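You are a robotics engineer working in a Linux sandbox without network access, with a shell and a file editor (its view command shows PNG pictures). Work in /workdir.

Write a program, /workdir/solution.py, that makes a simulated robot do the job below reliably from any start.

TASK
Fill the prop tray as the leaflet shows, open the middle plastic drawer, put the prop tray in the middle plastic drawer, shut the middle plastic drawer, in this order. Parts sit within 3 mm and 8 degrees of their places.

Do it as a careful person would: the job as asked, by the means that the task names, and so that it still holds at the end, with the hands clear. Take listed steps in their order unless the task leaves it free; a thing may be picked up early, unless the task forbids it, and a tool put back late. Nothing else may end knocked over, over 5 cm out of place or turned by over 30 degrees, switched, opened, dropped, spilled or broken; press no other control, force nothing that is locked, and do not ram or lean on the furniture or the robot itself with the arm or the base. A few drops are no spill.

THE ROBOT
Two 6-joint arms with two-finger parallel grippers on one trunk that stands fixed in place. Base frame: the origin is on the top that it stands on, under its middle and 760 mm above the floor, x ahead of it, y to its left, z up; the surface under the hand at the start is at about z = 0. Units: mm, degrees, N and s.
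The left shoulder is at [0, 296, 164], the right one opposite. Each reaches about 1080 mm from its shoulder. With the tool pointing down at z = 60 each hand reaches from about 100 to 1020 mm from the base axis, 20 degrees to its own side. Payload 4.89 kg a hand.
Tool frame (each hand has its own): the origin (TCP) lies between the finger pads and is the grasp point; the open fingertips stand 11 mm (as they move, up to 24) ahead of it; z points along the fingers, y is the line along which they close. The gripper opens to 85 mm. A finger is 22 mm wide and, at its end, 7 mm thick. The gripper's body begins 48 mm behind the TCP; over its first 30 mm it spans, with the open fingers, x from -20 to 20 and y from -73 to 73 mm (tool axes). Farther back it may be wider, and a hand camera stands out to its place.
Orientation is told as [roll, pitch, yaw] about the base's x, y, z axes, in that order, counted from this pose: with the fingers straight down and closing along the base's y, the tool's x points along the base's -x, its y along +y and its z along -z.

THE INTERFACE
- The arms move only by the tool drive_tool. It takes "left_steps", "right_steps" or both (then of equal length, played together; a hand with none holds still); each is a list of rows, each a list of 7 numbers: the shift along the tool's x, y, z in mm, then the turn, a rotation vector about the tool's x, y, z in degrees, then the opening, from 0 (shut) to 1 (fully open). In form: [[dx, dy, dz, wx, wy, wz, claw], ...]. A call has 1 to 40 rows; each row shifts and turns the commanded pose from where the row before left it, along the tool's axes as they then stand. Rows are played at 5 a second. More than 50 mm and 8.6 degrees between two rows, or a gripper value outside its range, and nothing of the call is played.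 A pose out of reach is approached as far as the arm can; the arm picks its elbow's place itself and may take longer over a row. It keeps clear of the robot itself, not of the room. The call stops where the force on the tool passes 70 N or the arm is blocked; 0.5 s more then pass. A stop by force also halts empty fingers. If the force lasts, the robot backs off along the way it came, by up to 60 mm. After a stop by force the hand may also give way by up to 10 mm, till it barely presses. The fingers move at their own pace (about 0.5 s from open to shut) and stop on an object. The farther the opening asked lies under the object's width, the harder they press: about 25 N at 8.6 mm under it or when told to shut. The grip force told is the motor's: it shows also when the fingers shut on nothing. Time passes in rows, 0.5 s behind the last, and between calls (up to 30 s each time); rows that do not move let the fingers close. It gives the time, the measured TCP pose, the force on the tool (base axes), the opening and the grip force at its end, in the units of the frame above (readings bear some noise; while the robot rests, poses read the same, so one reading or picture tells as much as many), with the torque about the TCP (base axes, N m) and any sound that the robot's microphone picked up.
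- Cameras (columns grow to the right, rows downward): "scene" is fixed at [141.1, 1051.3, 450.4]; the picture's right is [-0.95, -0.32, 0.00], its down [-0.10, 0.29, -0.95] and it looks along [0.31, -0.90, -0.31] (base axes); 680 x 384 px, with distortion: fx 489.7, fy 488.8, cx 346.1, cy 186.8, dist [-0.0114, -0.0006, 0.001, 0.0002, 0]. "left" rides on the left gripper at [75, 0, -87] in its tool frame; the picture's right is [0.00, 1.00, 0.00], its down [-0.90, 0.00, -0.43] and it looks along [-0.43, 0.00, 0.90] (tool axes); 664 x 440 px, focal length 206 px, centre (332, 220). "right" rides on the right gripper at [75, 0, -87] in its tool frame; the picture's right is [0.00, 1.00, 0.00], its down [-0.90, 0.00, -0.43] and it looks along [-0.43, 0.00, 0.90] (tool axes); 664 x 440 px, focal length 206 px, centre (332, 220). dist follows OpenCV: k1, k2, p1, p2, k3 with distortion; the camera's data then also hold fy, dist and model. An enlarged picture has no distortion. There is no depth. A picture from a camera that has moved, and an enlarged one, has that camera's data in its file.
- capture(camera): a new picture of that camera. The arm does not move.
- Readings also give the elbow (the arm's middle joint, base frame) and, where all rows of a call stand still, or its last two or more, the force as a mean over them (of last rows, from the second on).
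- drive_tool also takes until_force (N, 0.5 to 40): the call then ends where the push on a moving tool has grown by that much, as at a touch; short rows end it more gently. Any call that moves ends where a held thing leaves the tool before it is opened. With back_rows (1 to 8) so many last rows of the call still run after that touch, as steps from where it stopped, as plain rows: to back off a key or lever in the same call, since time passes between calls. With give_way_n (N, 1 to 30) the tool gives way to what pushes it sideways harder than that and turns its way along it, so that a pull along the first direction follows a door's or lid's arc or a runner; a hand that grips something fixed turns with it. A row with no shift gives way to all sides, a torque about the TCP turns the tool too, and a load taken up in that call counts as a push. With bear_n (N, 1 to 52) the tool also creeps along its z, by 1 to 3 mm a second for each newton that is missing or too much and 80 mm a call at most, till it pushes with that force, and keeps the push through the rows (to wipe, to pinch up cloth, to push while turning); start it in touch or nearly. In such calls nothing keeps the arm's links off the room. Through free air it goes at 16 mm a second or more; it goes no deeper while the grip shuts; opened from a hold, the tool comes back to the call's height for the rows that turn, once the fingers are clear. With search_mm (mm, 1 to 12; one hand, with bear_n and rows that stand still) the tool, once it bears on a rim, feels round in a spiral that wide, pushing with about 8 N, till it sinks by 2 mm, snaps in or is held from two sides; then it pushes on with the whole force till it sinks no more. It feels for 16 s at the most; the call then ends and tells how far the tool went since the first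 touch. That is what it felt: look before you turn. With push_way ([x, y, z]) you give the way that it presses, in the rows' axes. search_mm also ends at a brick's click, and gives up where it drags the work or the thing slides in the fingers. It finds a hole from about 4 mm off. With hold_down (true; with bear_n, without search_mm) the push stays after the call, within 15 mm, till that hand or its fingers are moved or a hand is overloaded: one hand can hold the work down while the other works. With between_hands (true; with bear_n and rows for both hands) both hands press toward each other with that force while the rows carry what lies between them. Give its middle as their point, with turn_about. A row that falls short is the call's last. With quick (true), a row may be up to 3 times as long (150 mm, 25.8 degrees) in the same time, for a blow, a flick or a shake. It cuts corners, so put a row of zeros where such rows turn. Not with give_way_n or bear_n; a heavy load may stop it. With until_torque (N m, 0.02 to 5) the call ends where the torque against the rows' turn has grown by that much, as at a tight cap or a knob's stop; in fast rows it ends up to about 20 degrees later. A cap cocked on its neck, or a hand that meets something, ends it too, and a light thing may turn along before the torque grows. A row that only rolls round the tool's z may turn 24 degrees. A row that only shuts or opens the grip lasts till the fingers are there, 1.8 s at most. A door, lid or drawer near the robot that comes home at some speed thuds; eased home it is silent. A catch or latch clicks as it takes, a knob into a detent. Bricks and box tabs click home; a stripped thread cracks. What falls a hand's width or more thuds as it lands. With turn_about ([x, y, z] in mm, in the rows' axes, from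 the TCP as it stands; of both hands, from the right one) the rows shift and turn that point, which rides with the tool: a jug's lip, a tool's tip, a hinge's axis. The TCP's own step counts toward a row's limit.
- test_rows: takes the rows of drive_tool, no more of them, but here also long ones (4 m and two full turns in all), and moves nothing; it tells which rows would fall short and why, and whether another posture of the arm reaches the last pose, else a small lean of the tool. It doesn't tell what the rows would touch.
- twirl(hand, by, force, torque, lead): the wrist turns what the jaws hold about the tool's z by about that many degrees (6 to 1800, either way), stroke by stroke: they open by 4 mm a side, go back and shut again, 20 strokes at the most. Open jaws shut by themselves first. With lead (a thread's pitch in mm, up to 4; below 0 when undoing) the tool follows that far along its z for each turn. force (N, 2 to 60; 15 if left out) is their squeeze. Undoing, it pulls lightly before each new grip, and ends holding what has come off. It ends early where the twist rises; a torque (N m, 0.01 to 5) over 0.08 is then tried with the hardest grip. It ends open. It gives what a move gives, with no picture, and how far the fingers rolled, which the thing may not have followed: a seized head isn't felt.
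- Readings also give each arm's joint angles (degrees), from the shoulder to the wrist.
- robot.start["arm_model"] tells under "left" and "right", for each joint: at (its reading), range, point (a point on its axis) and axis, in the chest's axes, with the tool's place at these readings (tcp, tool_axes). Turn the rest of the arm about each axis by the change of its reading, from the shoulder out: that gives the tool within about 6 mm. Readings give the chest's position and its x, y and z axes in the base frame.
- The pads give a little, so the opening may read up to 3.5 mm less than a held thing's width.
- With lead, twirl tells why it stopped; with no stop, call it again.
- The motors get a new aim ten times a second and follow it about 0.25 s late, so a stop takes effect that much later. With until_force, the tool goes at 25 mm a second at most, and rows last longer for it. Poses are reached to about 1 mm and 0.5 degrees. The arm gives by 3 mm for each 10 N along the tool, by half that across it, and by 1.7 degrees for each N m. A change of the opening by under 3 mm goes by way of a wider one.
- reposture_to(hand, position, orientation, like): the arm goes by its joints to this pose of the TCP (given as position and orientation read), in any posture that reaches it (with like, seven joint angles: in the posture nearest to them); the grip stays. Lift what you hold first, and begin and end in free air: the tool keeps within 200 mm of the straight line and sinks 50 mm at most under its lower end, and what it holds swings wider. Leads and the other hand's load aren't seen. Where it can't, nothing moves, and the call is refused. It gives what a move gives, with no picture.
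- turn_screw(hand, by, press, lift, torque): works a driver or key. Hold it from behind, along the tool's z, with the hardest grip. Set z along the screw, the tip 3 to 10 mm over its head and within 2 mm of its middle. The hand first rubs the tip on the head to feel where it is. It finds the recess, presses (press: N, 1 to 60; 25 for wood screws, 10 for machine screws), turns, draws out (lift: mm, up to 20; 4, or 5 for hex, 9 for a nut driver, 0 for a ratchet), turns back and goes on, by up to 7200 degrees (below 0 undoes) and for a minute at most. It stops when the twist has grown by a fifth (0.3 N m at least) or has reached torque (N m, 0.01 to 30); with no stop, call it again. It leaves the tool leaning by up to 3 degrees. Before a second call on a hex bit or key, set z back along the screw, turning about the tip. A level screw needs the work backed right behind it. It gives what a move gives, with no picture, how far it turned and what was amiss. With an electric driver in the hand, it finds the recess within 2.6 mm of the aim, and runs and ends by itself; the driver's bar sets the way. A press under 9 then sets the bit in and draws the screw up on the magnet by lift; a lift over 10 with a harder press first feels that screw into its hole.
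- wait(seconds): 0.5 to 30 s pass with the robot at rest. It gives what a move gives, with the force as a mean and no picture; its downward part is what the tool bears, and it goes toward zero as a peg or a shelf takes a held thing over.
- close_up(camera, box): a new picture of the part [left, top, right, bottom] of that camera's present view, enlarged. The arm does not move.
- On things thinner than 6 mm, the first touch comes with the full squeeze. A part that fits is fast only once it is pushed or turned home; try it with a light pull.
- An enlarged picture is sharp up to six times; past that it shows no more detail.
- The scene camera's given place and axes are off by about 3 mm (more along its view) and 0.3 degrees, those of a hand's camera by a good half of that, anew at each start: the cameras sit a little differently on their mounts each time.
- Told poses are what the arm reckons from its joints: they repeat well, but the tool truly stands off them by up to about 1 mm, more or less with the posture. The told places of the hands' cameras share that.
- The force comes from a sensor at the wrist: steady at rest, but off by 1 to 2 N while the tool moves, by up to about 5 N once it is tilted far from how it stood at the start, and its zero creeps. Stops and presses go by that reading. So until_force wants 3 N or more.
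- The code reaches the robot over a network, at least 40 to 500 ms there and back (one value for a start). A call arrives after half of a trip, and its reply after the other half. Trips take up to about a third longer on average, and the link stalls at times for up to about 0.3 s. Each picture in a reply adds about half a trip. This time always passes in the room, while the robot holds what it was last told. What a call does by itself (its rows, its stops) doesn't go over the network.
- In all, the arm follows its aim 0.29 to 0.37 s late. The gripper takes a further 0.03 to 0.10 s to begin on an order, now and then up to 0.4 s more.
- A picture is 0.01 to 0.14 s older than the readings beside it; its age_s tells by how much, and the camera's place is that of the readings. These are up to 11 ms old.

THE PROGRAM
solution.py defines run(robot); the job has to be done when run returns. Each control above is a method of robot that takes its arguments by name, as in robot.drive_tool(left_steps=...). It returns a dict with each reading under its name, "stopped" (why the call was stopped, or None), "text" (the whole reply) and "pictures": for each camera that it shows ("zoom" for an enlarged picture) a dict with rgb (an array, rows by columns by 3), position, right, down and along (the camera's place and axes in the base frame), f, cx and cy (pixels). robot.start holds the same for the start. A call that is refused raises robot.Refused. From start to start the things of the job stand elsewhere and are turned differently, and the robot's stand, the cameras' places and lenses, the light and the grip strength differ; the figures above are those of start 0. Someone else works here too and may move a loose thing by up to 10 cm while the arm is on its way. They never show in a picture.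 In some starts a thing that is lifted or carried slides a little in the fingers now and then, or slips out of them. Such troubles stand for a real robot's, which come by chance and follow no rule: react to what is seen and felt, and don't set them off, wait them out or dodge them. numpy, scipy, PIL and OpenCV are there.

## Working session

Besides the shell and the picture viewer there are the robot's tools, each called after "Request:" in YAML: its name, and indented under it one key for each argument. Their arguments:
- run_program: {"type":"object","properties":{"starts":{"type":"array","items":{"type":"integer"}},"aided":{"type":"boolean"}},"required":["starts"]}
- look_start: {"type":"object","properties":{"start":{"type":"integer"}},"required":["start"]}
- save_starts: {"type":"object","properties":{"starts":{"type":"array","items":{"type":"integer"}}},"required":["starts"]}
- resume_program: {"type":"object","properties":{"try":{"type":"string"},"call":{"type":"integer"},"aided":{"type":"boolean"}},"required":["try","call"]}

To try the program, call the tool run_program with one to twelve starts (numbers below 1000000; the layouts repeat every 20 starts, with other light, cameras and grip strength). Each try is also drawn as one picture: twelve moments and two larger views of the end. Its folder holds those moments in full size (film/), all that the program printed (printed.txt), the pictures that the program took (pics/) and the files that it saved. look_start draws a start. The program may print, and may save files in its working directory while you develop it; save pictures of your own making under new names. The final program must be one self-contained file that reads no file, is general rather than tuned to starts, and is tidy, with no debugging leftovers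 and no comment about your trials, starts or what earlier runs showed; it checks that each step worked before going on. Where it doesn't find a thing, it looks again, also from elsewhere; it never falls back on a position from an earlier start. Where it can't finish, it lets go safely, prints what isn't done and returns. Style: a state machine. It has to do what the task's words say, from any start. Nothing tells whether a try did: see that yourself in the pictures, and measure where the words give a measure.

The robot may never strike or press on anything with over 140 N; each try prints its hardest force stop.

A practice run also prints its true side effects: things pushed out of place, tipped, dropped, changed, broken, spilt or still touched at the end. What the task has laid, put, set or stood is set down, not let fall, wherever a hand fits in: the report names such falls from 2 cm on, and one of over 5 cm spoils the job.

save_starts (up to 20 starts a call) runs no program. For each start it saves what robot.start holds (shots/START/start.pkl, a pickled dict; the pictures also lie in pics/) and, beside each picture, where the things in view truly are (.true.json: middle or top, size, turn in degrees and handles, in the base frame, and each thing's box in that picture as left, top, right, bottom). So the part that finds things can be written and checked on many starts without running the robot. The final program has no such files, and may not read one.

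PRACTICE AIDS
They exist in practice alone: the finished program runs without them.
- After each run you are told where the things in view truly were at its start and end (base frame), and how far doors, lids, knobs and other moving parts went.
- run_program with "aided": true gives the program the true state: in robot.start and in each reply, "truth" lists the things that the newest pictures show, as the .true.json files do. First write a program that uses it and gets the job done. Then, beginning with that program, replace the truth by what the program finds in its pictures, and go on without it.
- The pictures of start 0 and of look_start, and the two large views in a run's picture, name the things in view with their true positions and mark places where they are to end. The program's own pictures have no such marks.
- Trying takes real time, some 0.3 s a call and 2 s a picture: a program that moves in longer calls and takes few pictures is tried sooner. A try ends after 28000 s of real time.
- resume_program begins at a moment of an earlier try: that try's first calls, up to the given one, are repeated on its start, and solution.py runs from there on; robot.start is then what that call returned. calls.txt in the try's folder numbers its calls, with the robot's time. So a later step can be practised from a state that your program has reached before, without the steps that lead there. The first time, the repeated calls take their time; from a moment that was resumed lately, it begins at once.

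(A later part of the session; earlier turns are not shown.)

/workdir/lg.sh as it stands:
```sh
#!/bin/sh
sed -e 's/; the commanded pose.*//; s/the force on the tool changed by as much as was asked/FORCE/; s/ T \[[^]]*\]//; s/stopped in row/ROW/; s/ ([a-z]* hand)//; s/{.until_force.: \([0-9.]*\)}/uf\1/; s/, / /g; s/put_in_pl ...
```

Request:
run_program:
  starts: [20,21,22,24,28,29]
  aided: true

```text
start 20: the program ran to its end; ended at 740 s after 338 calls; force stops 0; side effects: none; picture: runs/017_start20/film.png
truly, at the start (base frame, mm): prop tray middle [292.0, 22.0, 28.0], turned 170.0 degrees; long divider middle [484.0, 82.0, 22.0], turned -101.0 degrees; long divider middle [528.0, 73.0, 22.0], turned -101.0 degrees; short divider middle [573.0, 64.0, 22.0], turned -101.0 degrees; toy carrot middle [343.0, -284.0, 20.0], turned -3.0 degrees; toy eggplant middle [344.0, -191.0, 16.0], turned 114.0 degrees; toy pepper middle [609.0, -140.0, 22.0], turned -140.0 degrees; toy lemon middle [269.0, -372.0, 25.0], turned -7.0 degrees; flat wooden bar middle [591.0, -305.0, 8.0], turned -85.0 degrees; coffee pod middle [404.0, -492.0, 22.0], turned 163.0 degrees; toy carrot middle [283.0, 416.0, 20.0], turned -27.0 degrees; toy eggplant middle [247.0, 270.0, 16.0], turned 145.0 degrees; toy lemon middle [358.0, 247.0, 25.0], turned 162.0 degrees; coffee pod middle [423.0, 375.0, 22.0], turned -47.0 degrees; middle plastic drawer middle [730.0, -578.0, 136.0], slid to 0.0 (shut 0.0, open 210.0); middle plastic drawer inside top [709.0, -535.0, 122.0], turned -154.0 degrees
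truly, at the end (base frame, mm): prop tray middle [706.0, -531.0, 150.0], turned -154.0 degrees; long divider middle [730.0, -487.0, 136.0], turned 26.0 degrees; long divider middle [754.0, -538.0, 136.0], turned 26.0 degrees; short divider middle [636.0, -533.0, 136.0], turned 27.0 degrees; toy carrot middle [718.0, -462.0, 146.0], turned -154.0 degrees; toy eggplant middle [743.0, -513.0, 142.0], turned -153.0 degrees; toy pepper middle [768.0, -564.0, 149.0], turned -153.0 degrees; toy lemon middle [269.0, -372.0, 25.0], turned -7.0 degrees; flat wooden bar middle [648.0, -559.0, 134.0], turned 26.0 degrees; coffee pod middle [404.0, -492.0, 22.0], turned 163.0 degrees; toy carrot middle [283.0, 416.0, 20.0], turned -27.0 degrees; toy eggplant middle [247.0, 270.0, 16.0], turned 145.0 degrees; toy lemon middle [622.0, -507.0, 152.0], turned -154.0 degrees; coffee pod middle [674.0, -612.0, 149.0], turned -151.0 degrees; middle plastic drawer middle [730.0, -579.0, 136.0], slid to -0.0 (shut 0.0, open 210.0); middle plastic drawer inside top [709.0, -536.0, 122.0], turned -154.0 degrees
truly, parts that move: middle plastic drawer slides from 0 (shut) to 210 (open) mm: 0 at the start, 0 to 205.1 on the way, -0 at the end; top plastic drawer slides from 0 (shut) to 210 (open) mm: 0 at the start, 0 to 0.3 on the way, 0.3 at the end
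PLACE: the divider does not go home
ADJUST: eggplant [-2.  -0.2 -0.8]
ADJUST: carrot [-2.4  0.3 -0. ]
ADJUST: wooden bar [-1.9 -0.2 -0.4]
ADJUST: coffee pod [-0.4  2.2 -0. ]

start 21: the program ran to its end; ended at 753 s after 301 calls; force stops 0; side effects: none; picture: runs/017_start21/film.png
truly, at the start (base frame, mm): prop tray middle [268.0, -95.0, 28.0], turned -82.0 degrees; long divider middle [429.0, -43.0, 22.0], turned -89.0 degrees; long divider middle [474.0, -43.0, 22.0], turned -89.0 degrees; short divider middle [519.0, -42.0, 22.0], turned -89.0 degrees; toy carrot middle [269.0, -419.0, 20.0], turned -13.0 degrees; toy eggplant middle [317.0, -262.0, 16.0], turned 171.0 degrees; toy pepper middle [569.0, -396.0, 22.0], turned -123.0 degrees; toy lemon middle [253.0, -513.0, 25.0], turned 116.0 degrees; flat wooden bar middle [545.0, -282.0, 8.0], turned -92.0 degrees; coffee pod middle [473.0, -625.0, 22.0], turned 22.0 degrees; toy carrot middle [400.0, 117.0, 20.0], turned -159.0 degrees; toy eggplant middle [397.0, 241.0, 16.0], turned -52.0 degrees; toy lemon middle [293.0, 241.0, 25.0], turned 95.0 degrees; coffee pod middle [283.0, 83.0, 22.0], turned -30.0 degrees; middle plastic drawer middle [732.0, -601.0, 136.0], slid to 0.0 (shut 0.0, open 210.0); middle plastic drawer inside top [694.0, -573.0, 122.0], turned -126.0 degrees
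truly, at the end (base frame, mm): prop tray middle [695.0, -575.0, 150.0], turned -126.0 degrees; long divider middle [697.0, -525.0, 136.0], turned -126.0 degrees; long divider middle [743.0, -559.0, 136.0], turned -126.0 degrees; short divider middle [634.0, -610.0, 136.0], turned -126.0 degrees; toy carrot middle [269.0, -419.0, 20.0], turned -13.0 degrees; toy eggplant middle [317.0, -262.0, 16.0], turned 171.0 degrees; toy pepper middle [766.0, -576.0, 149.0], turned -126.0 degrees; toy lemon middle [253.0, -513.0, 25.0], turned 116.0 degrees; flat wooden bar middle [658.0, -628.0, 134.0], turned -126.0 degrees; coffee pod middle [473.0, -625.0, 22.0], turned 22.0 degrees; toy carrot middle [673.0, -507.0, 146.0], turned -126.0 degrees; toy eggplant middle [719.0, -542.0, 142.0], turned -127.0 degrees; toy lemon middle [612.0, -594.0, 152.0], turned 54.0 degrees; coffee pod middle [705.0, -662.0, 149.0], turned 180.0 degrees; middle plastic drawer middle [739.0, -607.0, 136.0], slid to -0.0 (shut 0.0, open 210.0); marker cap middle [403.0, -413.0, 10.0], turned -124.0 degrees
truly, parts that move: middle plastic drawer slides from 0 (shut) to 210 (open) mm: 0 at the start, 0 to 203.7 on the way, -0 at the end
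ADJUST: eggplant [-2.7  0.   0.9]
ADJUST: pepper [ 2.  -0.7 -0.3]
ADJUST: lemon [ 0.6  2.3 -0.1]

start 22: the program ran to its end; ended at 585 s after 301 calls; force stops 0; side effects: none; picture: runs/017_start22/film.png
truly, at the start (base frame, mm): prop tray middle [187.0, 19.0, 28.0], turned -80.0 degrees; long divider middle [368.0, 54.0, 22.0], turned -75.0 degrees; long divider middle [412.0, 65.0, 22.0], turned -75.0 degrees; short divider middle [455.0, 77.0, 22.0], turned -75.0 degrees; toy carrot middle [256.0, -271.0, 20.0], turned -48.0 degrees; toy eggplant middle [210.0, -177.0, 16.0], turned -4.0 degrees; toy pepper middle [532.0, -287.0, 22.0], turned -82.0 degrees; toy lemon middle [346.0, -481.0, 25.0], turned -105.0 degrees; flat wooden bar middle [563.0, 71.0, 8.0], turned -108.0 degrees; coffee pod middle [252.0, -418.0, 22.0], turned 70.0 degrees; toy carrot middle [294.0, 235.0, 20.0], turned -105.0 degrees; toy eggplant middle [160.0, 238.0, 16.0], turned -45.0 degrees; toy lemon middle [240.0, 417.0, 25.0], turned 20.0 degrees; coffee pod middle [405.0, 297.0, 22.0], turned -125.0 degrees; middle plastic drawer middle [674.0, -430.0, 136.0], slid to 0.0 (shut 0.0, open 210.0); middle plastic drawer inside top [639.0, -398.0, 122.0], turned -131.0 degrees
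truly, at the end (base frame, mm): prop tray middle [635.0, -393.0, 150.0], turned -131.0 degrees; long divider middle [641.0, -344.0, 136.0], turned -131.0 degrees; toy carrot middle [256.0, -271.0, 20.0], turned -48.0 degrees; toy eggplant middle [663.0, -361.0, 142.0], turned -131.0 degrees; toy pepper middle [706.0, -400.0, 149.0], turned -132.0 degrees; toy lemon middle [549.0, -401.0, 152.0], turned 48.0 degrees; flat wooden bar middle [593.0, -441.0, 134.0], turned -131.0 degrees; coffee pod middle [252.0, -418.0, 22.0], turned 70.0 degrees; toy carrot middle [620.0, -323.0, 146.0], turned -131.0 degrees; toy eggplant middle [160.0, 238.0, 16.0], turned -45.0 degrees; toy lemon middle [240.0, 417.0, 25.0], turned 20.0 degrees; coffee pod middle [638.0, -479.0, 149.0], turned 120.0 degrees; middle plastic drawer middle [674.0, -429.0, 136.0], slid to -0.0 (shut 0.0, open 210.0); top plastic drawer middle [674.0, -429.0, 216.0], slid to 0.2 (shut 0.0, open 210.0); small plastic cabinet middle [676.0, -431.0, 158.0], turned -131.0 degrees; prop leaflet middle [597.0, 416.0, 133.0], turned -86.0 degrees
truly, parts that move: middle plastic drawer slides from 0 (shut) to 210 (open) mm: 0 at the start, 0 to 202.6 on the way, -0 at the end; top plastic drawer slides from 0 (shut) to 210 (open) mm: 0.2 at the start, 0.2 to 0.2 on the way, 0.2 at the end
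ADJUST: pepper [ 3.5 -1.   0.5]
ADJUST: coffee pod [-2.4  1.   0. ]

start 24: the program ran to its end; ended at 657 s after 316 calls; force stops 0; side effects: none; picture: runs/017_start24/film.png
truly, at the start (base frame, mm): prop tray middle [251.0, -42.0, 28.0], turned 49.0 degrees; long divider middle [490.0, 76.0, 22.0], turned -89.0 degrees; long divider middle [535.0, 77.0, 22.0], turned -89.0 degrees; short divider middle [580.0, 77.0, 22.0], turned -89.0 degrees; toy carrot middle [342.0, -403.0, 20.0], turned 13.0 degrees; toy eggplant middle [354.0, -282.0, 16.0], turned -104.0 degrees; toy pepper middle [681.0, -215.0, 22.0], turned -8.0 degrees; toy lemon middle [464.0, -501.0, 25.0], turned 91.0 degrees; flat wooden bar middle [709.0, -39.0, 8.0], turned 177.0 degrees; coffee pod middle [520.0, -402.0, 22.0], turned 60.0 degrees; toy carrot middle [265.0, 459.0, 20.0], turned -73.0 degrees; toy eggplant middle [402.0, 378.0, 16.0], turned 54.0 degrees; toy lemon middle [390.0, 194.0, 25.0], turned -87.0 degrees; coffee pod middle [533.0, 248.0, 22.0], turned -126.0 degrees; middle plastic drawer middle [804.0, -499.0, 136.0], slid to 0.0 (shut 0.0, open 210.0); middle plastic drawer inside top [765.0, -472.0, 122.0], turned -124.0 degrees
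truly, at the end (base frame, mm): prop tray middle [761.0, -471.0, 150.0], turned -124.0 degrees; long divider middle [760.0, -421.0, 136.0], turned 56.0 degrees; long divider middle [807.0, -453.0, 136.0], turned 55.0 degrees; short divider middle [701.0, -508.0, 136.0], turned 56.0 degrees; toy carrot middle [735.0, -403.0, 146.0], turned -125.0 degrees; toy eggplant middle [783.0, -436.0, 142.0], turned -125.0 degrees; toy pepper middle [831.0, -469.0, 149.0], turned -125.0 degrees; toy lemon middle [464.0, -501.0, 25.0], turned 91.0 degrees; flat wooden bar middle [723.0, -522.0, 134.0], turned -125.0 degrees; coffee pod middle [520.0, -402.0, 22.0], turned 60.0 degrees; toy carrot middle [265.0, 459.0, 20.0], turned -73.0 degrees; toy eggplant middle [402.0, 378.0, 16.0], turned 54.0 degrees; toy lemon middle [676.0, -490.0, 152.0], turned 56.0 degrees; coffee pod middle [772.0, -556.0, 149.0], turned -32.0 degrees; middle plastic drawer middle [805.0, -499.0, 136.0], slid to -0.0 (shut 0.0, open 210.0); middle plastic drawer inside top [765.0, -472.0, 122.0], turned -124.0 degrees
truly, parts that move: middle plastic drawer slides from 0 (shut) to 210 (open) mm: 0 at the start, 0 to 203.6 on the way, -0 at the end
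ADJUST: eggplant [-1.7 -0.8  0.2]
ADJUST: eggplant [-1.9 -0.5  0.8]
ADJUST: carrot [-2.2 -0.5  0.2]
ADJUST: coffee pod [ 0.5 -1.8  0. ]

start 28: the program ran to its end; ended at 780 s after 328 calls; force stops 0; side effects: none; picture: runs/017_start28/film.png
truly, at the start (base frame, mm): prop tray middle [300.0, 5.0, 28.0], turned -114.0 degrees; long divider middle [473.0, 50.0, 22.0], turned -91.0 degrees; long divider middle [518.0, 49.0, 22.0], turned -91.0 degrees; short divider middle [563.0, 48.0, 22.0], turned -91.0 degrees; toy carrot middle [381.0, -275.0, 20.0], turned -20.0 degrees; toy eggplant middle [259.0, -252.0, 16.0], turned 91.0 degrees; toy pepper middle [631.0, -277.0, 22.0], turned -107.0 degrees; toy lemon middle [249.0, -355.0, 25.0], turned 139.0 degrees; flat wooden bar middle [587.0, -166.0, 8.0], turned -14.0 degrees; coffee pod middle [458.0, -413.0, 22.0], turned 67.0 degrees; toy carrot middle [420.0, 297.0, 20.0], turned 179.0 degrees; toy eggplant middle [390.0, 201.0, 16.0], turned -162.0 degrees; toy lemon middle [445.0, 411.0, 25.0], turned 14.0 degrees; coffee pod middle [317.0, 340.0, 22.0], turned -112.0 degrees; middle plastic drawer middle [747.0, -453.0, 136.0], slid to 0.0 (shut 0.0, open 210.0); middle plastic drawer inside top [724.0, -411.0, 122.0], turned -151.0 degrees
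truly, at the end (base frame, mm): prop tray middle [722.0, -405.0, 150.0], turned -151.0 degrees; long divider middle [744.0, -360.0, 136.0], turned -151.0 degrees; long divider middle [771.0, -411.0, 136.0], turned -151.0 degrees; short divider middle [652.0, -411.0, 136.0], turned -151.0 degrees; toy carrot middle [381.0, -275.0, 20.0], turned -20.0 degrees; toy eggplant middle [759.0, -385.0, 142.0], turned -151.0 degrees; toy pepper middle [786.0, -436.0, 149.0], turned -151.0 degrees; toy lemon middle [249.0, -355.0, 25.0], turned 139.0 degrees; flat wooden bar middle [666.0, -436.0, 134.0], turned 29.0 degrees; coffee pod middle [458.0, -413.0, 22.0], turned 67.0 degrees; toy carrot middle [730.0, -335.0, 146.0], turned -151.0 degrees; toy eggplant middle [390.0, 201.0, 16.0], turned -162.0 degrees; toy lemon middle [638.0, -387.0, 152.0], turned 29.0 degrees; coffee pod middle [694.0, -487.0, 149.0], turned -120.0 degrees; middle plastic drawer middle [747.0, -452.0, 136.0], slid to -0.0 (shut 0.0, open 210.0); middle plastic drawer inside top [724.0, -410.0, 122.0], turned -151.0 degrees
truly, parts that move: middle plastic drawer slides from 0 (shut) to 210 (open) mm: 0 at the start, 0 to 203.1 on the way, -0 at the end
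PLACE: the divider does not go home
ADJUST: carrot [-2.8  0.4  0.3]
SHUT: the drawer is not shut

start 29: the program ran to its end; ended at 744 s after 353 calls; force stops 0; side effects: none; picture: runs/017_start29/film.png
truly, at the start (base frame, mm): prop tray middle [288.0, -20.0, 28.0], turned -20.0 degrees; long divider middle [460.0, 32.0, 22.0], turned -92.0 degrees; long divider middle [505.0, 31.0, 22.0], turned -92.0 degrees; short divider middle [550.0, 30.0, 22.0], turned -92.0 degrees; toy carrot middle [368.0, -301.0, 20.0], turned -104.0 degrees; toy pepper middle [539.0, -465.0, 22.0], turned 90.0 degrees; toy lemon middle [405.0, -497.0, 25.0], turned -129.0 degrees; flat wooden bar middle [628.0, -182.0, 8.0], turned 42.0 degrees; coffee pod middle [678.0, -267.0, 22.0], turned 176.0 degrees; toy carrot middle [525.0, 209.0, 20.0], turned 15.0 degrees; toy eggplant middle [268.0, 212.0, 16.0], turned 86.0 degrees; toy lemon middle [489.0, 342.0, 25.0], turned -142.0 degrees; coffee pod middle [352.0, 146.0, 22.0], turned -105.0 degrees; middle plastic drawer middle [803.0, -537.0, 136.0], slid to 0.0 (shut 0.0, open 210.0); middle plastic drawer inside top [771.0, -501.0, 122.0], turned -139.0 degrees; top plastic drawer middle [803.0, -537.0, 216.0], slid to 0.0 (shut 0.0, open 210.0)
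truly, at the end (base frame, mm): prop tray middle [767.0, -496.0, 150.0], turned -139.0 degrees; long divider middle [780.0, -447.0, 136.0], turned -139.0 degrees; long divider middle [817.0, -490.0, 136.0], turned -140.0 degrees; short divider middle [700.0, -516.0, 136.0], turned -139.0 degrees; toy carrot middle [368.0, -301.0, 20.0], turned -104.0 degrees; toy eggplant middle [256.0, -417.0, 16.0], turned -71.0 degrees; toy pepper middle [836.0, -513.0, 149.0], turned -139.0 degrees; toy lemon middle [405.0, -497.0, 25.0], turned -129.0 degrees; flat wooden bar middle [719.0, -537.0, 134.0], turned 40.0 degrees; coffee pod middle [678.0, -267.0, 22.0], turned 176.0 degrees; toy carrot middle [761.0, -425.0, 146.0], turned -139.0 degrees; toy eggplant middle [799.0, -469.0, 142.0], turned -139.0 degrees; toy lemon middle [682.0, -493.0, 152.0], turned 41.0 degrees; coffee pod middle [756.0, -582.0, 149.0], turned 108.0 degrees; middle plastic drawer middle [802.0, -537.0, 136.0], slid to 1.9 (shut 0.0, open 210.0); middle plastic drawer inside top [771.0, -500.0, 122.0], turned -139.0 degrees
truly, parts that move: middle plastic drawer slides from 0 (shut) to 210 (open) mm: 0 at the start, 0 to 204.5 on the way, 1.9 at the end; top plastic drawer slides from 0 (shut) to 210 (open) mm: 0 at the start, 0 to 0.3 on the way, 0.2 at the end
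ADJUST: eggplant [-2.5 -0.  -0.1]
ADJUST: carrot [-2.4  0.3 -0.1]
ADJUST: wooden bar [-1.5  1.7  0.1]
ADJUST: coffee pod [1.5 2.2 0. ]
ADJUST: lemon [ 2.  -0.6  3.4]
SHUT: the drawer is not shut
SHUT: the drawer is not shut
```

```bash
cd /workdir && cat intray.py; R="017_start20 017_start21 017_start22 017_start24 017_start28 017_start29"; python3 intray.py $R; ls runs/017_start20
```

```text
# intray.py RUN... : true poses of parts in the tray frame whenever they change
exec(open('/workdir/dev/vz.py').read())
import sys
NAMES={'toy pepper':PEPPER,'toy eggplant':EGGPLANT,'toy carrot':CARROT,'toy lemon':LEMON,'flat wooden bar':BAR,'coffee pod':POD,'long divider':LONG,'short divider':SHORT}
def in_tray(T):
    tr=[t for t in T if t['name']=='prop tray']
    if not tr: return None,{}
    tray=flat(*tr[0]['centre'][:2],tr[0]['yaw'],tr[0]['centre'][2]-28); out={}
    for i,pl in enumerate(LEAFLET):
        for t in T:
            if NAMES.get(t['name']) is pl.kind:
                m=inverse(tray@pl.pose)@tpose(t)
                if length(m[:3,3])<25: out[i]=(*np.round(m[:3,3],1),round(wrap(yaw_of(m),pl.kind.period)),t['tilt'])
    return tray,out
if __name__=='__main__':
  for r in sys.argv[1:]:
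    last={}; print(r)
    for n,p in views(r).items():
        tray,o=in_tray(p['truth'] or [])
        ch=[f"{LEAFLET[i].kind.name.split()[-1][:4]}({v[0]},{v[1]},{v[2]:.0f};{v[3]},t{v[4]})" for i,v in o.items() if last.get(i)!=v]
        last.update(o)
        if ch: print(' ',n,p['who'][:8],*ch)
017_start20
  41 inspect/ divi(0.5,-0.4,0;0,t0)
  65 inspect/ divi(0.6,-1.4,0;0,t0) divi(0.5,-0.7,0;0,t0)
  85 recover divi(0.5,-0.4,0;0,t0) divi(-0.7,0.1,0;0,t0) divi(-0.1,0.5,0;0,t0)
  117 inspect/ divi(-0.8,1.1,0;0,t0) divi(0.9,0.6,0;0,t0)
  137 inspect/ eggp(-1.8,0.6,0;-1,t0)
  150 inspect/ eggp(0.0,1.9,0;0,t0)
  172 inspect/ pepp(0.3,0.2,-0;0,t0)
  192 inspect/ carr(-2.9,1.1,0;-1,t0)
  205 inspect/ carr(-0.9,1.5,0;0,t0)
  225 inspect/ bar(-2.0,-0.2,0;-1,t0)
  235 inspect/ divi(0.2,1.3,0;0,t0) bar(-0.0,0.1,0;-1,t0)
  256 inspect/ pod(-0.4,2.3,0;0,t0)
  269 inspect/ pod(0.7,1.5,0;0,t0)
  290 inspect/ lemo(0.0,-0.2,-0;0,t0)
  317 stow divi(0.5,-0.1,0;0,t0) divi(-0.3,1.1,0;0,t0) divi(-0.2,-0.1,0;0,t0) eggp(-0.2,2.3,0;0,t0) pepp(0.6,1.0,-0;0,t0) carr(-0.5,2.2,0;0,t0) bar(0.8,0.6,0;-1,t0) pod(0.7,2.1,0;0,t0) lemo(0.1,-0.4,0;-1,t0)
  325 inspect/ divi(0.1,-0.2,0;0,t0) eggp(-0.6,1.4,0;1,t0) pepp(0.2,0.1,0;1,t0) carr(-0.0,0.8,0;0,t0) bar(-0.1,1.1,0;0,t0) pod(0.3,1.2,1;0,t0) lemo(1.0,-0.8,0;0,t0)
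  336 shut_dra divi(0.9,-1.5,0;0,t0) divi(-0.2,-0.1,0;1,t0) eggp(-0.1,0.0,0;1,t0) pepp(-0.3,-0.8,0;1,t0) bar(0.4,-0.3,0;0,t0)
017_start21
  41 inspect/ divi(-0.4,0.2,0;0,t0)
  65 inspect/ divi(-1.5,-0.6,0;0,t0) divi(-0.4,0.3,0;0,t0)
  89 inspect/ divi(-0.5,-0.8,0;0,t0) divi(0.6,0.1,0;0,t0) divi(-0.3,0.7,0;1,t0)
  110 inspect/ eggp(-2.4,0.0,0;1,t0)
  123 inspect/ eggp(-0.4,-0.2,0;0,t0)
  144 inspect/ pepp(1.4,-1.5,-0;0,t0)
  164 inspect/ carr(-0.6,-1.2,0;1,t0)
  184 inspect/ bar(0.8,1.0,0;1,t0)
  198 inspect/ pepp(-0.4,-0.3,-0;1,t0)
  218 inspect/ pod(-0.2,1.1,0;0,t0)
  239 inspect/ lemo(0.9,2.0,-0;0,t0)
  252 inspect/ lemo(0.8,1.0,-0;0,t0)
  280 stow divi(-0.2,0.6,0;0,t0) divi(-0.6,1.0,0;0,t0) divi(0.2,0.0,-1;0,t0) eggp(-0.4,0.8,-0;-1,t0) pepp(0.1,0.4,-0;0,t0) carr(-1.9,-0.8,-1;0,t0) bar(0.4,-0.2,-0;0,t0) pod(0.5,1.6,0;0,t0) lemo(-0.7,1.0,-0;0,t0)
  288 inspect/ divi(0.2,0.0,0;0,t0) eggp(0.2,0.0,0;-1,t0) pepp(0.1,0.4,0;0,t0) carr(-1.9,-0.8,0;0,t0) bar(0.4,-0.2,0;0,t0) pod(1.1,0.8,1;0,t0) lemo(-0.1,0.2,0;0,t0)
  299 shut_dra carr(-1.1,-0.2,0;0,t0) bar(0.6,1.2,0;0,t0) pod(0.5,1.6,1;0,t0) lemo(0.2,1.6,0;0,t0)
017_start22
  41 inspect/ divi(-0.7,-0.1,0;0,t0)
  65 inspect/ divi(-0.5,0.6,0;0,t0)
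  89 inspect/ divi(-0.8,-1.1,0;0,t0) divi(-0.7,-0.4,0;0,t0) divi(-1.0,0.4,0;0,t0)
  109 inspect/ eggp(-0.9,-1.7,0;1,t0)
  143 inspect/ pepp(3.2,-1.2,-0;1,t0)
  157 inspect/ pepp(-0.7,-0.5,-0;0,t0)
  177 inspect/ carr(-0.8,-1.0,0;1,t0)
  197 inspect/ bar(-0.0,-0.1,0;1,t0)
  218 inspect/ pod(-3.0,0.7,0;0,t0)
  232 inspect/ pod(-0.8,1.3,0;0,t0)
  253 inspect/ lemo(-0.3,-1.4,-0;0,t0)
  280 stow divi(0.5,-0.4,0;0,t0) divi(0.7,0.4,0;-1,t0) divi(-0.1,-0.5,0;-1,t0) eggp(-0.9,-0.6,0;0,t0) pepp(-0.3,0.6,0;-1,t0) carr(-1.3,-0.4,0;0,t0) bar(-0.2,-0.2,0;0,t0) pod(-0.4,0.3,0;0,t0) lemo(-1.5,-2.1,0;-1,t0)
  288 inspect/ divi(-0.0,-0.2,0;-1,t0) pepp(0.4,-0.2,0;-1,t0) bar(0.4,-1.0,0;0,t0) pod(-0.4,0.3,1;0,t0) lemo(-0.9,-2.8,0;-1,t0)
  299 shut_dra divi(0.6,1.0,0;0,t0) divi(0.1,1.2,0;0,t0) divi(0.6,0.2,0;-1,t0) eggp(-1.5,0.1,0;0,t0) pepp(-0.3,0.6,0;-1,t0) carr(-2.0,0.4,0;0,t0) bar(-0.2,-0.2,0;0,t0) pod(-1.1,1.1,1;0,t0) lemo(-1.5,-2.1,0;-1,t0)
017_start24
  41 inspect/ divi(1.1,-1.2,0;0,t0)
  65 inspect/ divi(0.5,-0.4,0;0,t0) divi(-0.0,-0.2,0;0,t0)
  89 inspect/ divi(0.6,0.2,0;0,t0)
  109 inspect/ eggp(-2.3,-0.5,0;0,t0)
  123 inspect/ eggp(-2.3,-0.5,0;1,t0)
  136 inspect/ eggp(-0.9,-0.6,0;0,t0)
  157 inspect/ pepp(0.4,-0.2,-0;0,t0)
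  178 inspect/ carr(-2.7,-0.3,0;0,t0)
  191 inspect/ carr(-0.7,-1.2,0;0,t0)
  211 inspect/ bar(-0.3,-1.6,0;-1,t0)
  233 inspect/ pod(0.2,-1.8,0;0,t0)
  246 inspect/ pod(0.2,-0.4,0;0,t0)
  266 inspect/ lemo(-0.8,-1.4,-0;0,t0)
  295 stow divi(0.4,-0.7,0;-1,t0) divi(-0.7,-0.5,0;0,t0) divi(0.2,-0.3,1;0,t0) eggp(-0.9,-0.5,0;-1,t0) pepp(-0.4,0.1,-0;-1,t0) carr(-1.4,-1.2,0;-1,t0) bar(-1.0,-2.2,0;-1,t0) pod(0.3,-0.9,1;0,t0) lemo(-2.1,-2.0,0;0,t0)
  303 inspect/ divi(1.2,-0.2,0;-1,t0) divi(0.1,0.0,0;0,t0) divi(1.1,0.3,0;0,t0) eggp(-0.0,0.1,0;-1,t0) pepp(1.0,-0.1,0;-1,t0) carr(-0.0,-1.4,0;-1,t0) bar(0.4,-2.4,0;-1,t0) pod(1.1,-0.4,1;0,t0) lemo(-0.7,-2.2,0;0,t0)
  314 shut_dra divi(0.4,-0.7,0;-1,t0) divi(0.2,-0.3,0;0,t0) eggp(-0.3,-1.3,0;-1,t0) pepp(0.2,-0.7,0;-1,t0) carr(-0.8,-2.0,0;-1,t0) bar(-0.5,-3.0,0;-1,t0) pod(0.3,-0.9,1;0,t0)
017_start28
  41 inspect/ divi(-0.2,-0.1,0;0,t0)
  65 inspect/ divi(0.7,0.3,0;0,t0) divi(-0.1,0.6,0;0,t0)
  85 recover divi(-0.1,0.6,0;1,t0) divi(0.1,0.4,1;0,t2)
  94 pick/sig divi(0.3,-0.3,0;1,t0)
  116 inspect/ divi(-0.2,-0.1,0;0,t0) divi(-0.3,1.3,0;0,t0)
  136 inspect/ eggp(-1.5,-0.3,0;1,t0)
  171 inspect/ pepp(0.1,-0.3,-0;1,t0)
  193 inspect/ carr(-2.3,0.0,0;1,t0)
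  206 inspect/ carr(-0.1,-0.1,0;1,t0)
  226 inspect/ bar(-0.8,0.8,0;0,t0)
  246 inspect/ pod(-1.4,0.9,0;0,t0)
  266 inspect/ lemo(0.6,1.0,-0;0,t0)
  293 stow divi(-0.3,-0.2,0;0,t0) divi(-0.1,0.1,0;1,t0) divi(0.1,0.1,1;0,t0) eggp(-1.5,-0.4,0;1,t0) pepp(-0.4,-0.3,0;1,t0) carr(0.1,0.3,0;0,t0) bar(0.0,-0.0,0;0,t0) pod(-0.6,1.0,1;0,t0) lemo(0.7,1.1,0;0,t0)
  301 inspect/ divi(0.2,0.7,0;0,t0) divi(-0.1,0.1,0;0,t0) divi(0.1,0.1,0;0,t0) eggp(-1.1,0.4,0;0,t0) pepp(0.1,0.5,0;0,t0) carr(-0.8,0.7,0;0,t0)
  312 shut_dra divi(0.6,-0.7,0;0,t0) carr(0.1,0.3,0;0,t0) pod(0.2,0.5,1;0,t0)
  326 shut_dra divi(1.1,0.2,0;0,t0)
017_start29
  41 inspect/ divi(-0.3,-0.2,0;0,t0)
  65 inspect/ divi(-0.0,1.1,0;0,t0)
  89 inspect/ divi(0.3,0.2,0;0,t0) divi(-0.6,0.8,0;0,t0)
  110 inspect/ eggp(-2.7,0.1,0;0,t0)
  123 inspect/ eggp(0.5,0.2,0;1,t0)
  144 inspect/ pepp(-0.1,-0.2,-0;0,t0)
  165 inspect/ carr(-2.0,0.4,0;0,t0)
  178 inspect/ carr(0.2,0.2,0;0,t0)
  199 inspect/ bar(-0.8,1.7,0;0,t0)
  219 inspect/ pod(1.4,2.4,0;0,t0)
  229 inspect/ carr(0.5,-0.8,0;0,t0) bar(-0.1,-0.2,0;0,t0)
  242 inspect/ pod(-0.1,0.8,0;0,t0)
  263 inspect/ lemo(2.7,-0.0,-0;4,t0)
  276 inspect/ lemo(0.2,1.1,-0;1,t0)
  304 stow divi(-1.4,0.1,0;0,t0) divi(-1.0,0.3,0;0,t0) divi(-0.3,-0.1,1;0,t0) eggp(-0.9,0.6,0;0,t0) pepp(-0.6,-0.3,-0;0,t0) carr(-1.1,0.1,0;0,t0) bar(-0.9,-0.5,0;0,t0) pod(-0.0,0.7,1;0,t0) lemo(-1.2,0.3,0;0,t0)
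  312 inspect/ divi(-0.0,0.2,0;-1,t0) divi(-0.3,1.1,0;0,t0) divi(-0.3,-0.1,0;0,t0) eggp(-0.2,1.4,0;0,t0) pepp(0.1,0.5,0;0,t0) carr(-0.4,0.8,0;0,t0) bar(-0.2,0.2,0;-1,t0) pod(0.7,0.1,1;0,t0)
  323 shut_dra divi(-0.7,-0.5,0;-1,t0) divi(-1.0,0.3,0;0,t0) eggp(-0.1,-0.0,0;0,t0) pepp(0.8,-0.2,0;0,t0) carr(-1.1,0.1,0;0,t0) bar(-0.1,-1.2,0;-1,t0) lemo(-1.1,-1.1,0;0,t0)
  337 shut_dra divi(-1.7,1.0,0;0,t0) eggp(-0.9,0.6,0;0,t0) pepp(0.1,0.5,0;0,t0) bar(-0.9,-0.5,0;-1,t0) pod(-0.0,0.7,1;0,t0) lemo(-1.8,-0.4,0;0,t0)
  351 shut_dra divi(-1.0,0.3,0;0,t0) pod(0.7,0.1,1;0,t0)
calls.txt
film
film.png
log.txt
pics
printed.txt
solution.py
views.pkl
```

```bash
cd /workdir && for r in 017_start20 017_start21 017_start22 017_start24 017_start28 017_start29; do echo == $r; grep -E "^   (depth|carried|stowed|pushed|handle|mount|drawer|cabinet)|^[A-Z]+:|cpu" runs/$r/log.txt | tr '\n' ';' | sed 's/  */ /g'; echo; done
```

```text
== 017_start20
 mount left [ 2.73 0.24 -2.83 0.79]; mount right [-1.54 -0.9 -1.76 0.89]; depth -0.3 0; depth 0.1 0; depth 2.5 0;PLACE: the divider does not go home; depth 0.09 0;ADJUST: eggplant [-2. -0.2 -0.8];ADJUST: carrot [-2.4 0.3 -0. ];ADJUST: wooden bar [-1.9 -0.2 -0.4];ADJUST: coffee pod [-0.4 2.2 -0. ]; cabinet [ 0.07 -0.02 0.08 0.89]; drawer [-1.7 -0.01 -0.04 0.8 ]; carried [ 0.13 0.07 -0.99 -0.05 0. -0.17 1. 0.57]; stowed 90 [ 0.24 -0.18 -0.5 ]; pushed [ 0.83 -1.05 0.36]; cabinet [ 0.86 -0.49 0.11 0.9 ]; handle out 0.25; cpu 26.930190039;
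== 017_start21
 mount left [ 1.23 0.4 -2.41 0.81]; mount right [ 0.85 -0.47 0.42 0.9 ]; depth -0.1 0; depth 0.0 0; depth -0.2 0;ADJUST: eggplant [-2.7 0. 0.9];ADJUST: pepper [ 2. -0.7 -0.3];ADJUST: lemon [ 0.6 2.3 -0.1]; cabinet [-0.64 0.47 -0.2 0.9 ]; drawer [-0.89 -0.04 -0.05 0.85]; carried [ 0.72 -0.65 -0.64 0.11 0. 0. 1. 0.6 ]; stowed 90 [ 0.38 -0.07 -0.3 ]; pushed [ 8.45 -1.28 -0.69]; cabinet [ 8.66 -1.03 0.24 0.95]; handle out 2.25; cpu 23.337288111;
== 017_start22
 mount left [-0.79 1.64 -0.49 0.69]; mount right [-0.34 0.45 -0.51 0.96]; depth -0.1 0; depth 0.1 0; depth 0.6 0;ADJUST: pepper [ 3.5 -1. 0.5];ADJUST: coffee pod [-2.4 1. 0. ]; cabinet [-1.58 -0.46 0.11 0.9 ]; drawer [-0.35 2.73 0.04 0.81]; carried [ 0.12 0.15 -3.77 -0.07 0. 0.09 1. 0.55]; stowed 90 [-0.22 -0.39 -3.1 ]; pushed [-0.97 -1.47 0.82]; cabinet [-0.43 -0.12 0.08 0.85]; handle out 0.25; cpu 26.304371169000003;
== 017_start24
 mount left [-0.66 -0.3 1.05 0.84]; mount right [-2.08 -0.83 -0.27 0.89]; depth 0.01 0; depth 0.0 0; depth 0.11 0;ADJUST: eggplant [-1.7 -0.8 0.2];ADJUST: eggplant [-1.9 -0.5 0.8];ADJUST: carrot [-2.2 -0.5 0.2];ADJUST: coffee pod [ 0.5 -1.8 0. ]; cabinet [-0.27 0.01 0.08 0.88]; drawer [-0.61 0.19 -0.12 0.83]; carried [ 0.84 0.88 -0.57 0.03 -0. -0.2 0.9 0.56]; stowed 90 [-0.25 -0.43 -0.5 ]; pushed [-1.15 1.44 0.12]; cabinet [ 0.41 -0.24 0.02 0.89]; handle out 1.0; cpu 25.825662429;
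== 017_start28
 mount left [ 0.53 0.28 -0.79 0.71]; mount right [-0.49 -0.42 0.26 0.8 ]; depth -0.0 0; depth -0.2 0; depth 2.6 0;PLACE: the divider does not go home; depth -0.1 0;ADJUST: carrot [-2.8 0.4 0.3]; cabinet [ 0.03 0.22 -0.17 0.9 ]; drawer [ 0.19 1.14 -0.17 0.86]; carried [-0.53 -0.1 -0.08 0.08 -0. -0.08 1. 0.58]; stowed 90 [-0.4 -0.34 -0.6 ]; pushed [-5.48 0.88 1.26]; cabinet [-1.52 -0.06 -0.04 0.78]; handle out 3.0;SHUT: the drawer is not shut; pushed [-0.2 0.6 -0.09]; cabinet [ 0.29 -0.07 0.07 0.89]; handle out 0.0; cpu 28.142707282;
== 017_start29
 mount left [-0.68 0.47 -1.06 0.98]; mount right [ 0.58 0.08 -2.07 0.87]; depth -0.1 0; depth -0.2 0; depth -0.19 0;ADJUST: eggplant [-2.5 -0. -0.1];ADJUST: carrot [-2.4 0.3 -0.1];ADJUST: wooden bar [-1.5 1.7 0.1];ADJUST: coffee pod [1.5 2.2 0. ];ADJUST: lemon [ 2. -0.6 3.4]; cabinet [-0.08 -0.48 0.15 0.92]; drawer [-0.4 1.24 -0.16 0.79]; carried [ 0.18 0.35 0.45 -0.06 -0. -0.08 1. 0.57]; stowed 90 [-0.11 -0.4 -0.6 ]; pushed [-8.6 -1.1 0.97]; cabinet [ 0.55 0.08 -0.14 0.54]; handle out 8.0;SHUT: the drawer is not shut; pushed [-2.35 0.22 -0.29]; cabinet [ 0.36 -0.06 0.06 0.76]; handle out 2.75;SHUT: the drawer is not shut; pushed [-2.82 0.31 -0.74]; cabinet [-0.06 -0.08 -0. 0.9 ]; handle out 1.75; cpu 29.911723018;
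```

```bash
cd /workdir && for r in 017_start21 017_start28 017_start29 017_start20; do echo == $r; ./lg.sh $r 200 | grep -A1 -E "shut_drawer(/glide)? [lr] |open_drawer/glide" | grep -v -E "^--|off" ; done
```

```text
== 017_start21
#262 601.0 open_drawer/glide l n24 uf15 [500.2 -429.0 191.7] [70.6 -3.0 -135.7] F [5.0 -2.8 0.7] gap 9.2 29.3 
#263 607.0 open_drawer/glide l n24 uf15 [416.7 -368.2 191.6] [70.6 -3.0 -135.7] F [5.0 -2.7 0.9] gap 9.2 29.3 
#292 714.9 shut_drawer/glide l n27 uf8 [416.1 -366.3 188.4] [-10.8 -70.0 -35.3] F [2.8 -1.0 2.9] gap 0.0 23.4 
#293 721.2 shut_drawer/glide l n26 uf8 [491.0 -419.2 186.8] [-10.7 -69.9 -35.3] F [2.8 -0.6 1.1] gap 0.0 23.3 
#294 727.6 shut_drawer/glide l n26 uf8 [564.2 -472.5 185.4] [-10.7 -69.9 -35.3] F [2.7 -0.6 1.4] gap 0.0 24.0 
#295 733.8 shut_drawer/glide l n25 uf3 [581.1 -486.9 186.5] [-10.8 -69.9 -35.3] F [0.9 -0.1 0.8] gap 0.0 23.3 
#296 735.7 shut_drawer l n4  [550.3 -453.4 202.6] [-10.8 -70.0 -35.3] F [4.2 -2.4 0.5] gap 0.0 23.6 
== 017_start28
#275 599.6 open_drawer/glide l n24 uf15 [607.1 -199.1 191.4] [70.3 0.0 -151.0] F [4.4 2.3 -1.6] gap 8.7 44.4 
#276 605.5 open_drawer/glide l n24 uf15 [557.1 -108.8 191.0] [70.3 0.0 -151.0] F [3.4 2.3 -1.6] gap 8.7 43.6 
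#305 706.6 shut_drawer/glide l n27 uf8 [557.5 -108.0 187.5] [-0.4 -69.9 -60.4] F [2.2 3.4 -0.4] gap 0.0 33.7 
#306 712.8 shut_drawer/glide l n26 uf8 [601.9 -187.4 188.8] [-0.3 -69.9 -60.4] F [2.3 5.2 -1.4] gap 0.0 33.8 
#307 719.1 shut_drawer/glide l n26 uf8 [646.0 -267.3 189.1] [-0.3 -69.9 -60.4] F [2.9 5.3 -0.6] gap 0.0 33.5 
#308 722.5 shut_drawer/glide l n26 uf3 [650.5 -275.3 188.6] [-0.3 -69.9 -60.4] F [3.8 3.4 -1.6] gap 0.0 33.6 ROW 13: FORCE
#309 724.4 shut_drawer l n4  [627.5 -233.6 205.2] [-0.3 -70.0 -60.4] F [4.6 2.3 -1.1] gap 0.0 34.2 
#320 756.4 shut_drawer/glide l n19 uf8 [644.2 -267.3 188.1] [0.8 -70.0 -61.7] F [2.9 3.2 -1.3] gap 0.0 33.7 
#321 758.2 shut_drawer/glide l n4 uf8 [644.2 -267.3 188.1] [0.8 -70.0 -61.7] F [2.6 3.0 -1.3] gap 0.0 33.4 
#322 762.8 shut_drawer/glide l n25 uf3 [650.9 -279.0 187.2] [0.8 -70.0 -61.7] F [2.8 3.3 -1.5] gap 0.0 33.3 ROW 18: FORCE
#323 764.6 shut_drawer l n4  [628.2 -237.9 204.4] [0.9 -70.0 -61.7] F [3.4 2.4 -2.1] gap 0.0 33.5 
== 017_start29
#285 528.4 open_drawer/glide l n24 uf15 [613.3 -317.2 190.4] [70.3 0.1 -138.9] F [-0.4 -0.5 1.5] gap 8.8 44.2 
#286 533.9 open_drawer/glide l n24 uf15 [546.3 -239.7 191.0] [70.3 0.1 -138.9] F [0.0 0.3 1.3] gap 8.8 43.7 
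#316 638.7 shut_drawer/glide l n28 uf8 [543.8 -239.1 187.2] [-0.5 -69.8 -48.4] F [-1.3 2.6 3.6] gap 0.0 34.2 
#317 644.7 shut_drawer/glide l n26 uf8 [603.5 -307.6 188.1] [-0.5 -69.7 -48.5] F [-2.6 2.0 1.3] gap 0.0 33.7 
#318 650.7 shut_drawer/glide l n26 uf8 [663.7 -376.2 188.4] [-0.5 -69.7 -48.5] F [-1.1 2.0 0.7] gap 0.0 33.6 
#319 653.5 shut_drawer/glide l n26 uf3 [668.4 -381.2 188.4] [-0.5 -69.7 -48.5] F [-1.2 0.9 1.3] gap 0.0 35.6 ROW 11: FORCE
#320 655.1 shut_drawer l n4  [636.8 -345.9 204.8] [-0.5 -70.0 -48.5] F [-0.8 0.0 0.6] gap 0.0 35.2 
#331 685.7 shut_drawer/glide l n21 uf8 [665.2 -377.4 188.1] [-0.1 -70.2 -49.1] F [-1.1 1.0 1.2] gap 0.0 35.4 
#332 687.3 shut_drawer/glide l n4 uf8 [666.0 -377.1 187.2] [-0.1 -70.2 -49.1] F [-1.6 0.9 1.4] gap 0.0 35.5 
#333 690.8 shut_drawer/glide l n25 uf3 [672.6 -384.4 186.9] [-0.1 -70.2 -49.1] F [-0.5 0.7 1.2] gap 0.0 34.9 ROW 15: FORCE
#334 692.4 shut_drawer l n4  [640.8 -348.7 203.9] [-0.1 -70.2 -49.1] F [-1.3 0.2 0.9] gap 0.0 35.4 
#345 722.5 shut_drawer/glide l n18 uf8 [665.1 -376.7 186.6] [0.0 -69.9 -48.9] F [-1.3 0.5 0.9] gap 0.0 35.7 
#346 724.0 shut_drawer/glide l n4 uf8 [665.1 -376.7 186.7] [0.0 -69.9 -48.9] F [-0.8 0.5 1.0] gap 0.0 35.3 
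#347 727.9 shut_drawer/glide l n26 uf3 [673.0 -385.2 186.6] [0.0 -69.9 -48.9] F [-1.1 0.5 1.0] gap 0.0 34.9 ROW 16: FORCE
#348 729.5 shut_drawer l n4  [642.0 -349.4 203.4] [0.0 -69.9 -48.9] F [-0.5 -0.1 0.9] gap 0.0 35.5 
== 017_start20
#299 598.8 open_drawer/glide l n24 uf15 [602.1 -317.2 190.8] [70.3 0.0 -153.8] F [0.4 2.0 -0.6] gap 9.2 39.8 
#300 604.4 open_drawer/glide l n24 uf15 [556.6 -225.7 190.7] [70.4 0.0 -153.7] F [-0.1 1.4 -0.2] gap 9.2 40.0 
#329 706.0 shut_drawer/glide l n27 uf8 [554.5 -223.8 187.4] [-0.1 -70.1 -63.7] F [-1.8 3.5 1.5] gap 0.0 29.9 
#330 712.1 shut_drawer/glide l n26 uf8 [594.8 -305.5 187.5] [-0.2 -70.0 -63.8] F [-2.4 3.0 -0.6] gap 0.0 29.4 
#331 718.1 shut_drawer/glide l n26 uf8 [634.4 -387.8 188.6] [-0.1 -70.0 -63.7] F [-1.6 3.5 -0.7] gap 0.0 30.2 
#332 723.2 shut_drawer/glide l n26 uf3 [641.9 -402.0 187.7] [-0.2 -69.9 -63.7] F [-1.8 2.3 -0.5] gap 0.0 29.9 ROW 21: FORCE
#333 724.9 shut_drawer l n4  [621.6 -359.5 204.9] [-0.1 -70.0 -63.7] F [-1.2 1.5 -0.6] gap 0.0 28.5 
```

```bash
cd /workdir && for r in 017_start20 017_start28; do echo == $r; ./lg.sh $r 200 | awk '/^#7[2-9] |^#8[0-7] /{p=1} /^#88 /{p=0} p' ; done
```

```text
== 017_start20
#72 141.8 pick r n4  [572.6 62.3 110.1] [0.1 0.2 78.6] F [-0.3 0.1 0.2] gap 2.9 34.9 
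     off [-0.2 -0.5  0.1 -0.2  0.1 -0.2]
#73 145.7 put r n15  [251.4 27.4 159.4] [-0.2 0.0 169.9] F [-0.2 -0.2 0.2] gap 2.9 34.8 
     off [-0.9 -0.1 -0.6  0.2 -0.  -0.1]
#74 pic put/locate_tray ('short divider' [250.0 27.0 137.0] -10.0 0)
   tray [-0.17 -0.15 -0.01  1.    0.93]
#75 148.1 put r n5  [239.3 59.1 96.4] [0.1 0.0 170.3] F [-0.2 -0.5 0.4] gap 2.9 35.1 
     off [ 0.3 -0.3  0.1  0.   0.2  0.3]
#76 pic put ('short divider' [238.0 59.0 74.0] -10.0 0)
   held short divider [ 1.42 -0.08  0.    0.   -0.    0.03  1.    0.32]
#77 150.1 put/slot_in/come_down/feel_to r n3 uf5.0 [241.3 58.5 83.1] [0.0 -4.9 169.9] F [0.0 -0.3 0.5] gap 2.9 34.6 
     off [ 0.  -0.5  0.6  0.1 -0.1 -0.1]
#78 151.6 put/slot_in/come_down/feel_to r n3 uf5.0 [241.3 58.8 70.3] [0.0 -4.9 169.9] F [-0.3 -0.1 0.9] gap 2.9 34.7 
     off [ 0.  -0.2 -0.2  0.1 -0.1 -0.1]
#79 152.9 put/slot_in/feel_to r n2 uf10 [241.4 58.8 61.9] [0.0 -4.9 169.9] F [0.0 -0.2 0.6] gap 2.9 34.6 
     off [ 0.1 -0.2  0.4  0.1 -0.1 -0.1]
#80 154.8 put/slot_in r n5 uf4 [241.3 58.7 52.6] [0.0 -4.9 169.9] F [-0.5 0.1 0.7] gap 2.9 34.9 
     off [ 0.  -0.3  0.1  0.1 -0.1 -0.1]
#81 156.1 put/slot_in r n2  [243.4 58.3 51.7] [0.0 -4.9 169.9] F [-0.8 -0.3 0.6] gap 2.9 34.7 
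     off [ 0.8 -0.4 -0.5  0.1 -0.1 -0.1]
#82 157.4 put/slot_in r n2  [243.9 58.6 51.7] [0.0 -4.9 169.9] F [-1.1 -0.2 0.5] gap 2.9 34.3 
     off [ 0.2  0.1 -0.2  0.1 -0.1 -0.1]
#83 159.3 put/slot_in/feel_to r n5 uf5 [244.0 58.5 45.5] [0.0 -4.9 169.9] F [-0.4 0.4 0.5] gap 2.9 34.5 
     off [-0.   0.  -0.   0.1 -0.1 -0.1]
#84 162.4 put/slot_in r n12 uf6 [241.7 59.0 36.8] [0.3 -0.7 169.9] F [-0.4 -0.1 1.0] gap 2.9 34.8 ROW 12: FORCE
     off [ 1.  -0.1  4.5 -0.   0.9 -0.1]
   depth 2.5 0
PLACE: the divider does not go home
#85 pic recover ('prop tray' [298.0 20.0 28.0] 170.0 0) ('long divider' [344.0 41.0 14.0] -10.0 0) ('long divider' [333.0 -15.0 14.0] -10.0 0) ('short divider' [240.0 59.0 14.0] -10.0 0)
#86 166.4 recover r n13  [242.9 58.6 109.6] [0.1 -0.3 169.9] F [-0.2 -0.4 -0.2] gap 2.9 34.9 
     off [ 0.3 -0.6 -0.4  0.1 -0.4 -0. ]
#87 170.3 set_aside/travel r n15  [655.4 60.1 107.6] [-0.1 0.2 123.9] F [-0.4 -0.1 0.5] gap 2.9 34.7 
     off [ 0.   0.2  2.3  0.1 -0.2  0.3]
== 017_start28
#72 146.6 pick r n4  [564.0 49.2 110.4] [-0.2 0.1 89.6] F [0.4 -0.9 -0.5] gap 2.9 38.1 
     off [ 0.   0.4  0.4 -0.1 -0.2  0.2]
#73 149.8 put r n10  [319.9 45.9 159.9] [0.0 0.3 66.5] F [0.4 -0.8 -0.1] gap 2.9 38.9 
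     off [ 0.6  0.5 -0.1 -0.3  0.1  0.2]
#74 pic put/locate_tray ('short divider' [319.0 45.0 138.0] -113.0 0)
   tray [-0.08 -0.02 -0.02  1.    0.93]
#75 153.4 put r n9  [248.7 -42.3 96.0] [-0.1 0.1 66.0] F [0.1 -0.9 -0.7] gap 2.9 38.8 
     off [ 0.  -0.3 -0.5  0.   0.1 -0.3]
#76 pic put ('short divider' [248.0 -43.0 74.0] -114.0 0)
   held short divider [ 0.63  0.17 -0.   -0.   -0.   -0.07  1.    0.32]
#77 155.8 put/slot_in/come_down/feel_to r n3 uf5.0 [247.5 -43.4 83.3] [-0.4 -5.0 66.0] F [-0.2 -0.7 -0.5] gap 2.9 38.8 
     off [-0.6  0.   0.5 -0.2 -0.1 -0.4]
#78 157.4 put/slot_in/come_down/feel_to r n3 uf5.0 [247.4 -43.2 70.7] [0.0 -5.3 66.5] F [-0.1 -0.9 -0.3] gap 2.9 38.7 
     off [-0.7  0.2 -0.1  0.3  0.1  0.2]
#79 158.8 put/slot_in/feel_to r n2 uf10 [248.3 -42.9 62.2] [0.0 -5.3 66.5] F [-0.3 -0.9 -0.2] gap 2.9 38.5 
     off [0.2 0.5 0.4 0.3 0.1 0.2]
#80 160.9 put/slot_in r n5 uf4 [247.9 -43.9 52.8] [0.0 -5.3 66.5] F [0.4 -0.6 -0.4] gap 2.9 38.8 
     off [-0.2 -0.5 -0.   0.3  0.1  0.2]
#81 162.3 put/slot_in r n2  [247.9 -45.0 52.1] [-0.4 -4.9 66.5] F [-0.1 -0.7 -0.3] gap 2.9 38.5 
     off [ 0.4 -0.4 -0.4 -0.3 -0.1  0.1]
#82 163.7 put/slot_in r n2  [246.6 -45.7 52.0] [-0.4 -4.9 66.5] F [0.0 -0.8 -0.2] gap 2.9 38.5 
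     off [-0.4 -0.  -0.2 -0.3 -0.1  0.1]
#83 165.8 put/slot_in/feel_to r n5 uf5 [247.4 -46.0 46.0] [-0.4 -5.0 66.5] F [0.0 -0.3 -0.2] gap 2.9 39.2 
     off [ 0.5 -0.   0.2 -0.2 -0.1  0.1]
#84 168.7 put/slot_in r n12 uf6 [248.1 -43.6 37.1] [-0.3 -1.4 66.2] F [0.1 -0.8 0.4] gap 2.9 39.1 ROW 10: FORCE
     off [-0.2 -0.8  4.6  1.3 -0.7 -0.1]
   depth 2.6 0
PLACE: the divider does not go home
#85 pic recover ('prop tray' [300.0 3.0 28.0] -114.0 0) ('long divider' [291.0 52.0 14.0] -113.0 0) ('long divider' [343.0 28.0 14.0] -114.0 0) ('short divider' [248.0 -44.0 15.0] -114.0 2)
#86 173.1 recover r n13  [246.8 -45.5 110.1] [-0.3 -1.5 66.2] F [0.2 -0.9 -0.8] gap 2.9 38.8 
     off [-0.2 -0.4  0.1  0.1 -0.  -0. ]
#87 177.1 set_aside/travel r n15  [654.5 45.5 104.9] [0.1 0.0 89.6] F [0.1 -0.7 -0.4] gap 2.9 38.9 
     off [-0.1  0.1 -0.6  0.1  0.3 -0. ]
```

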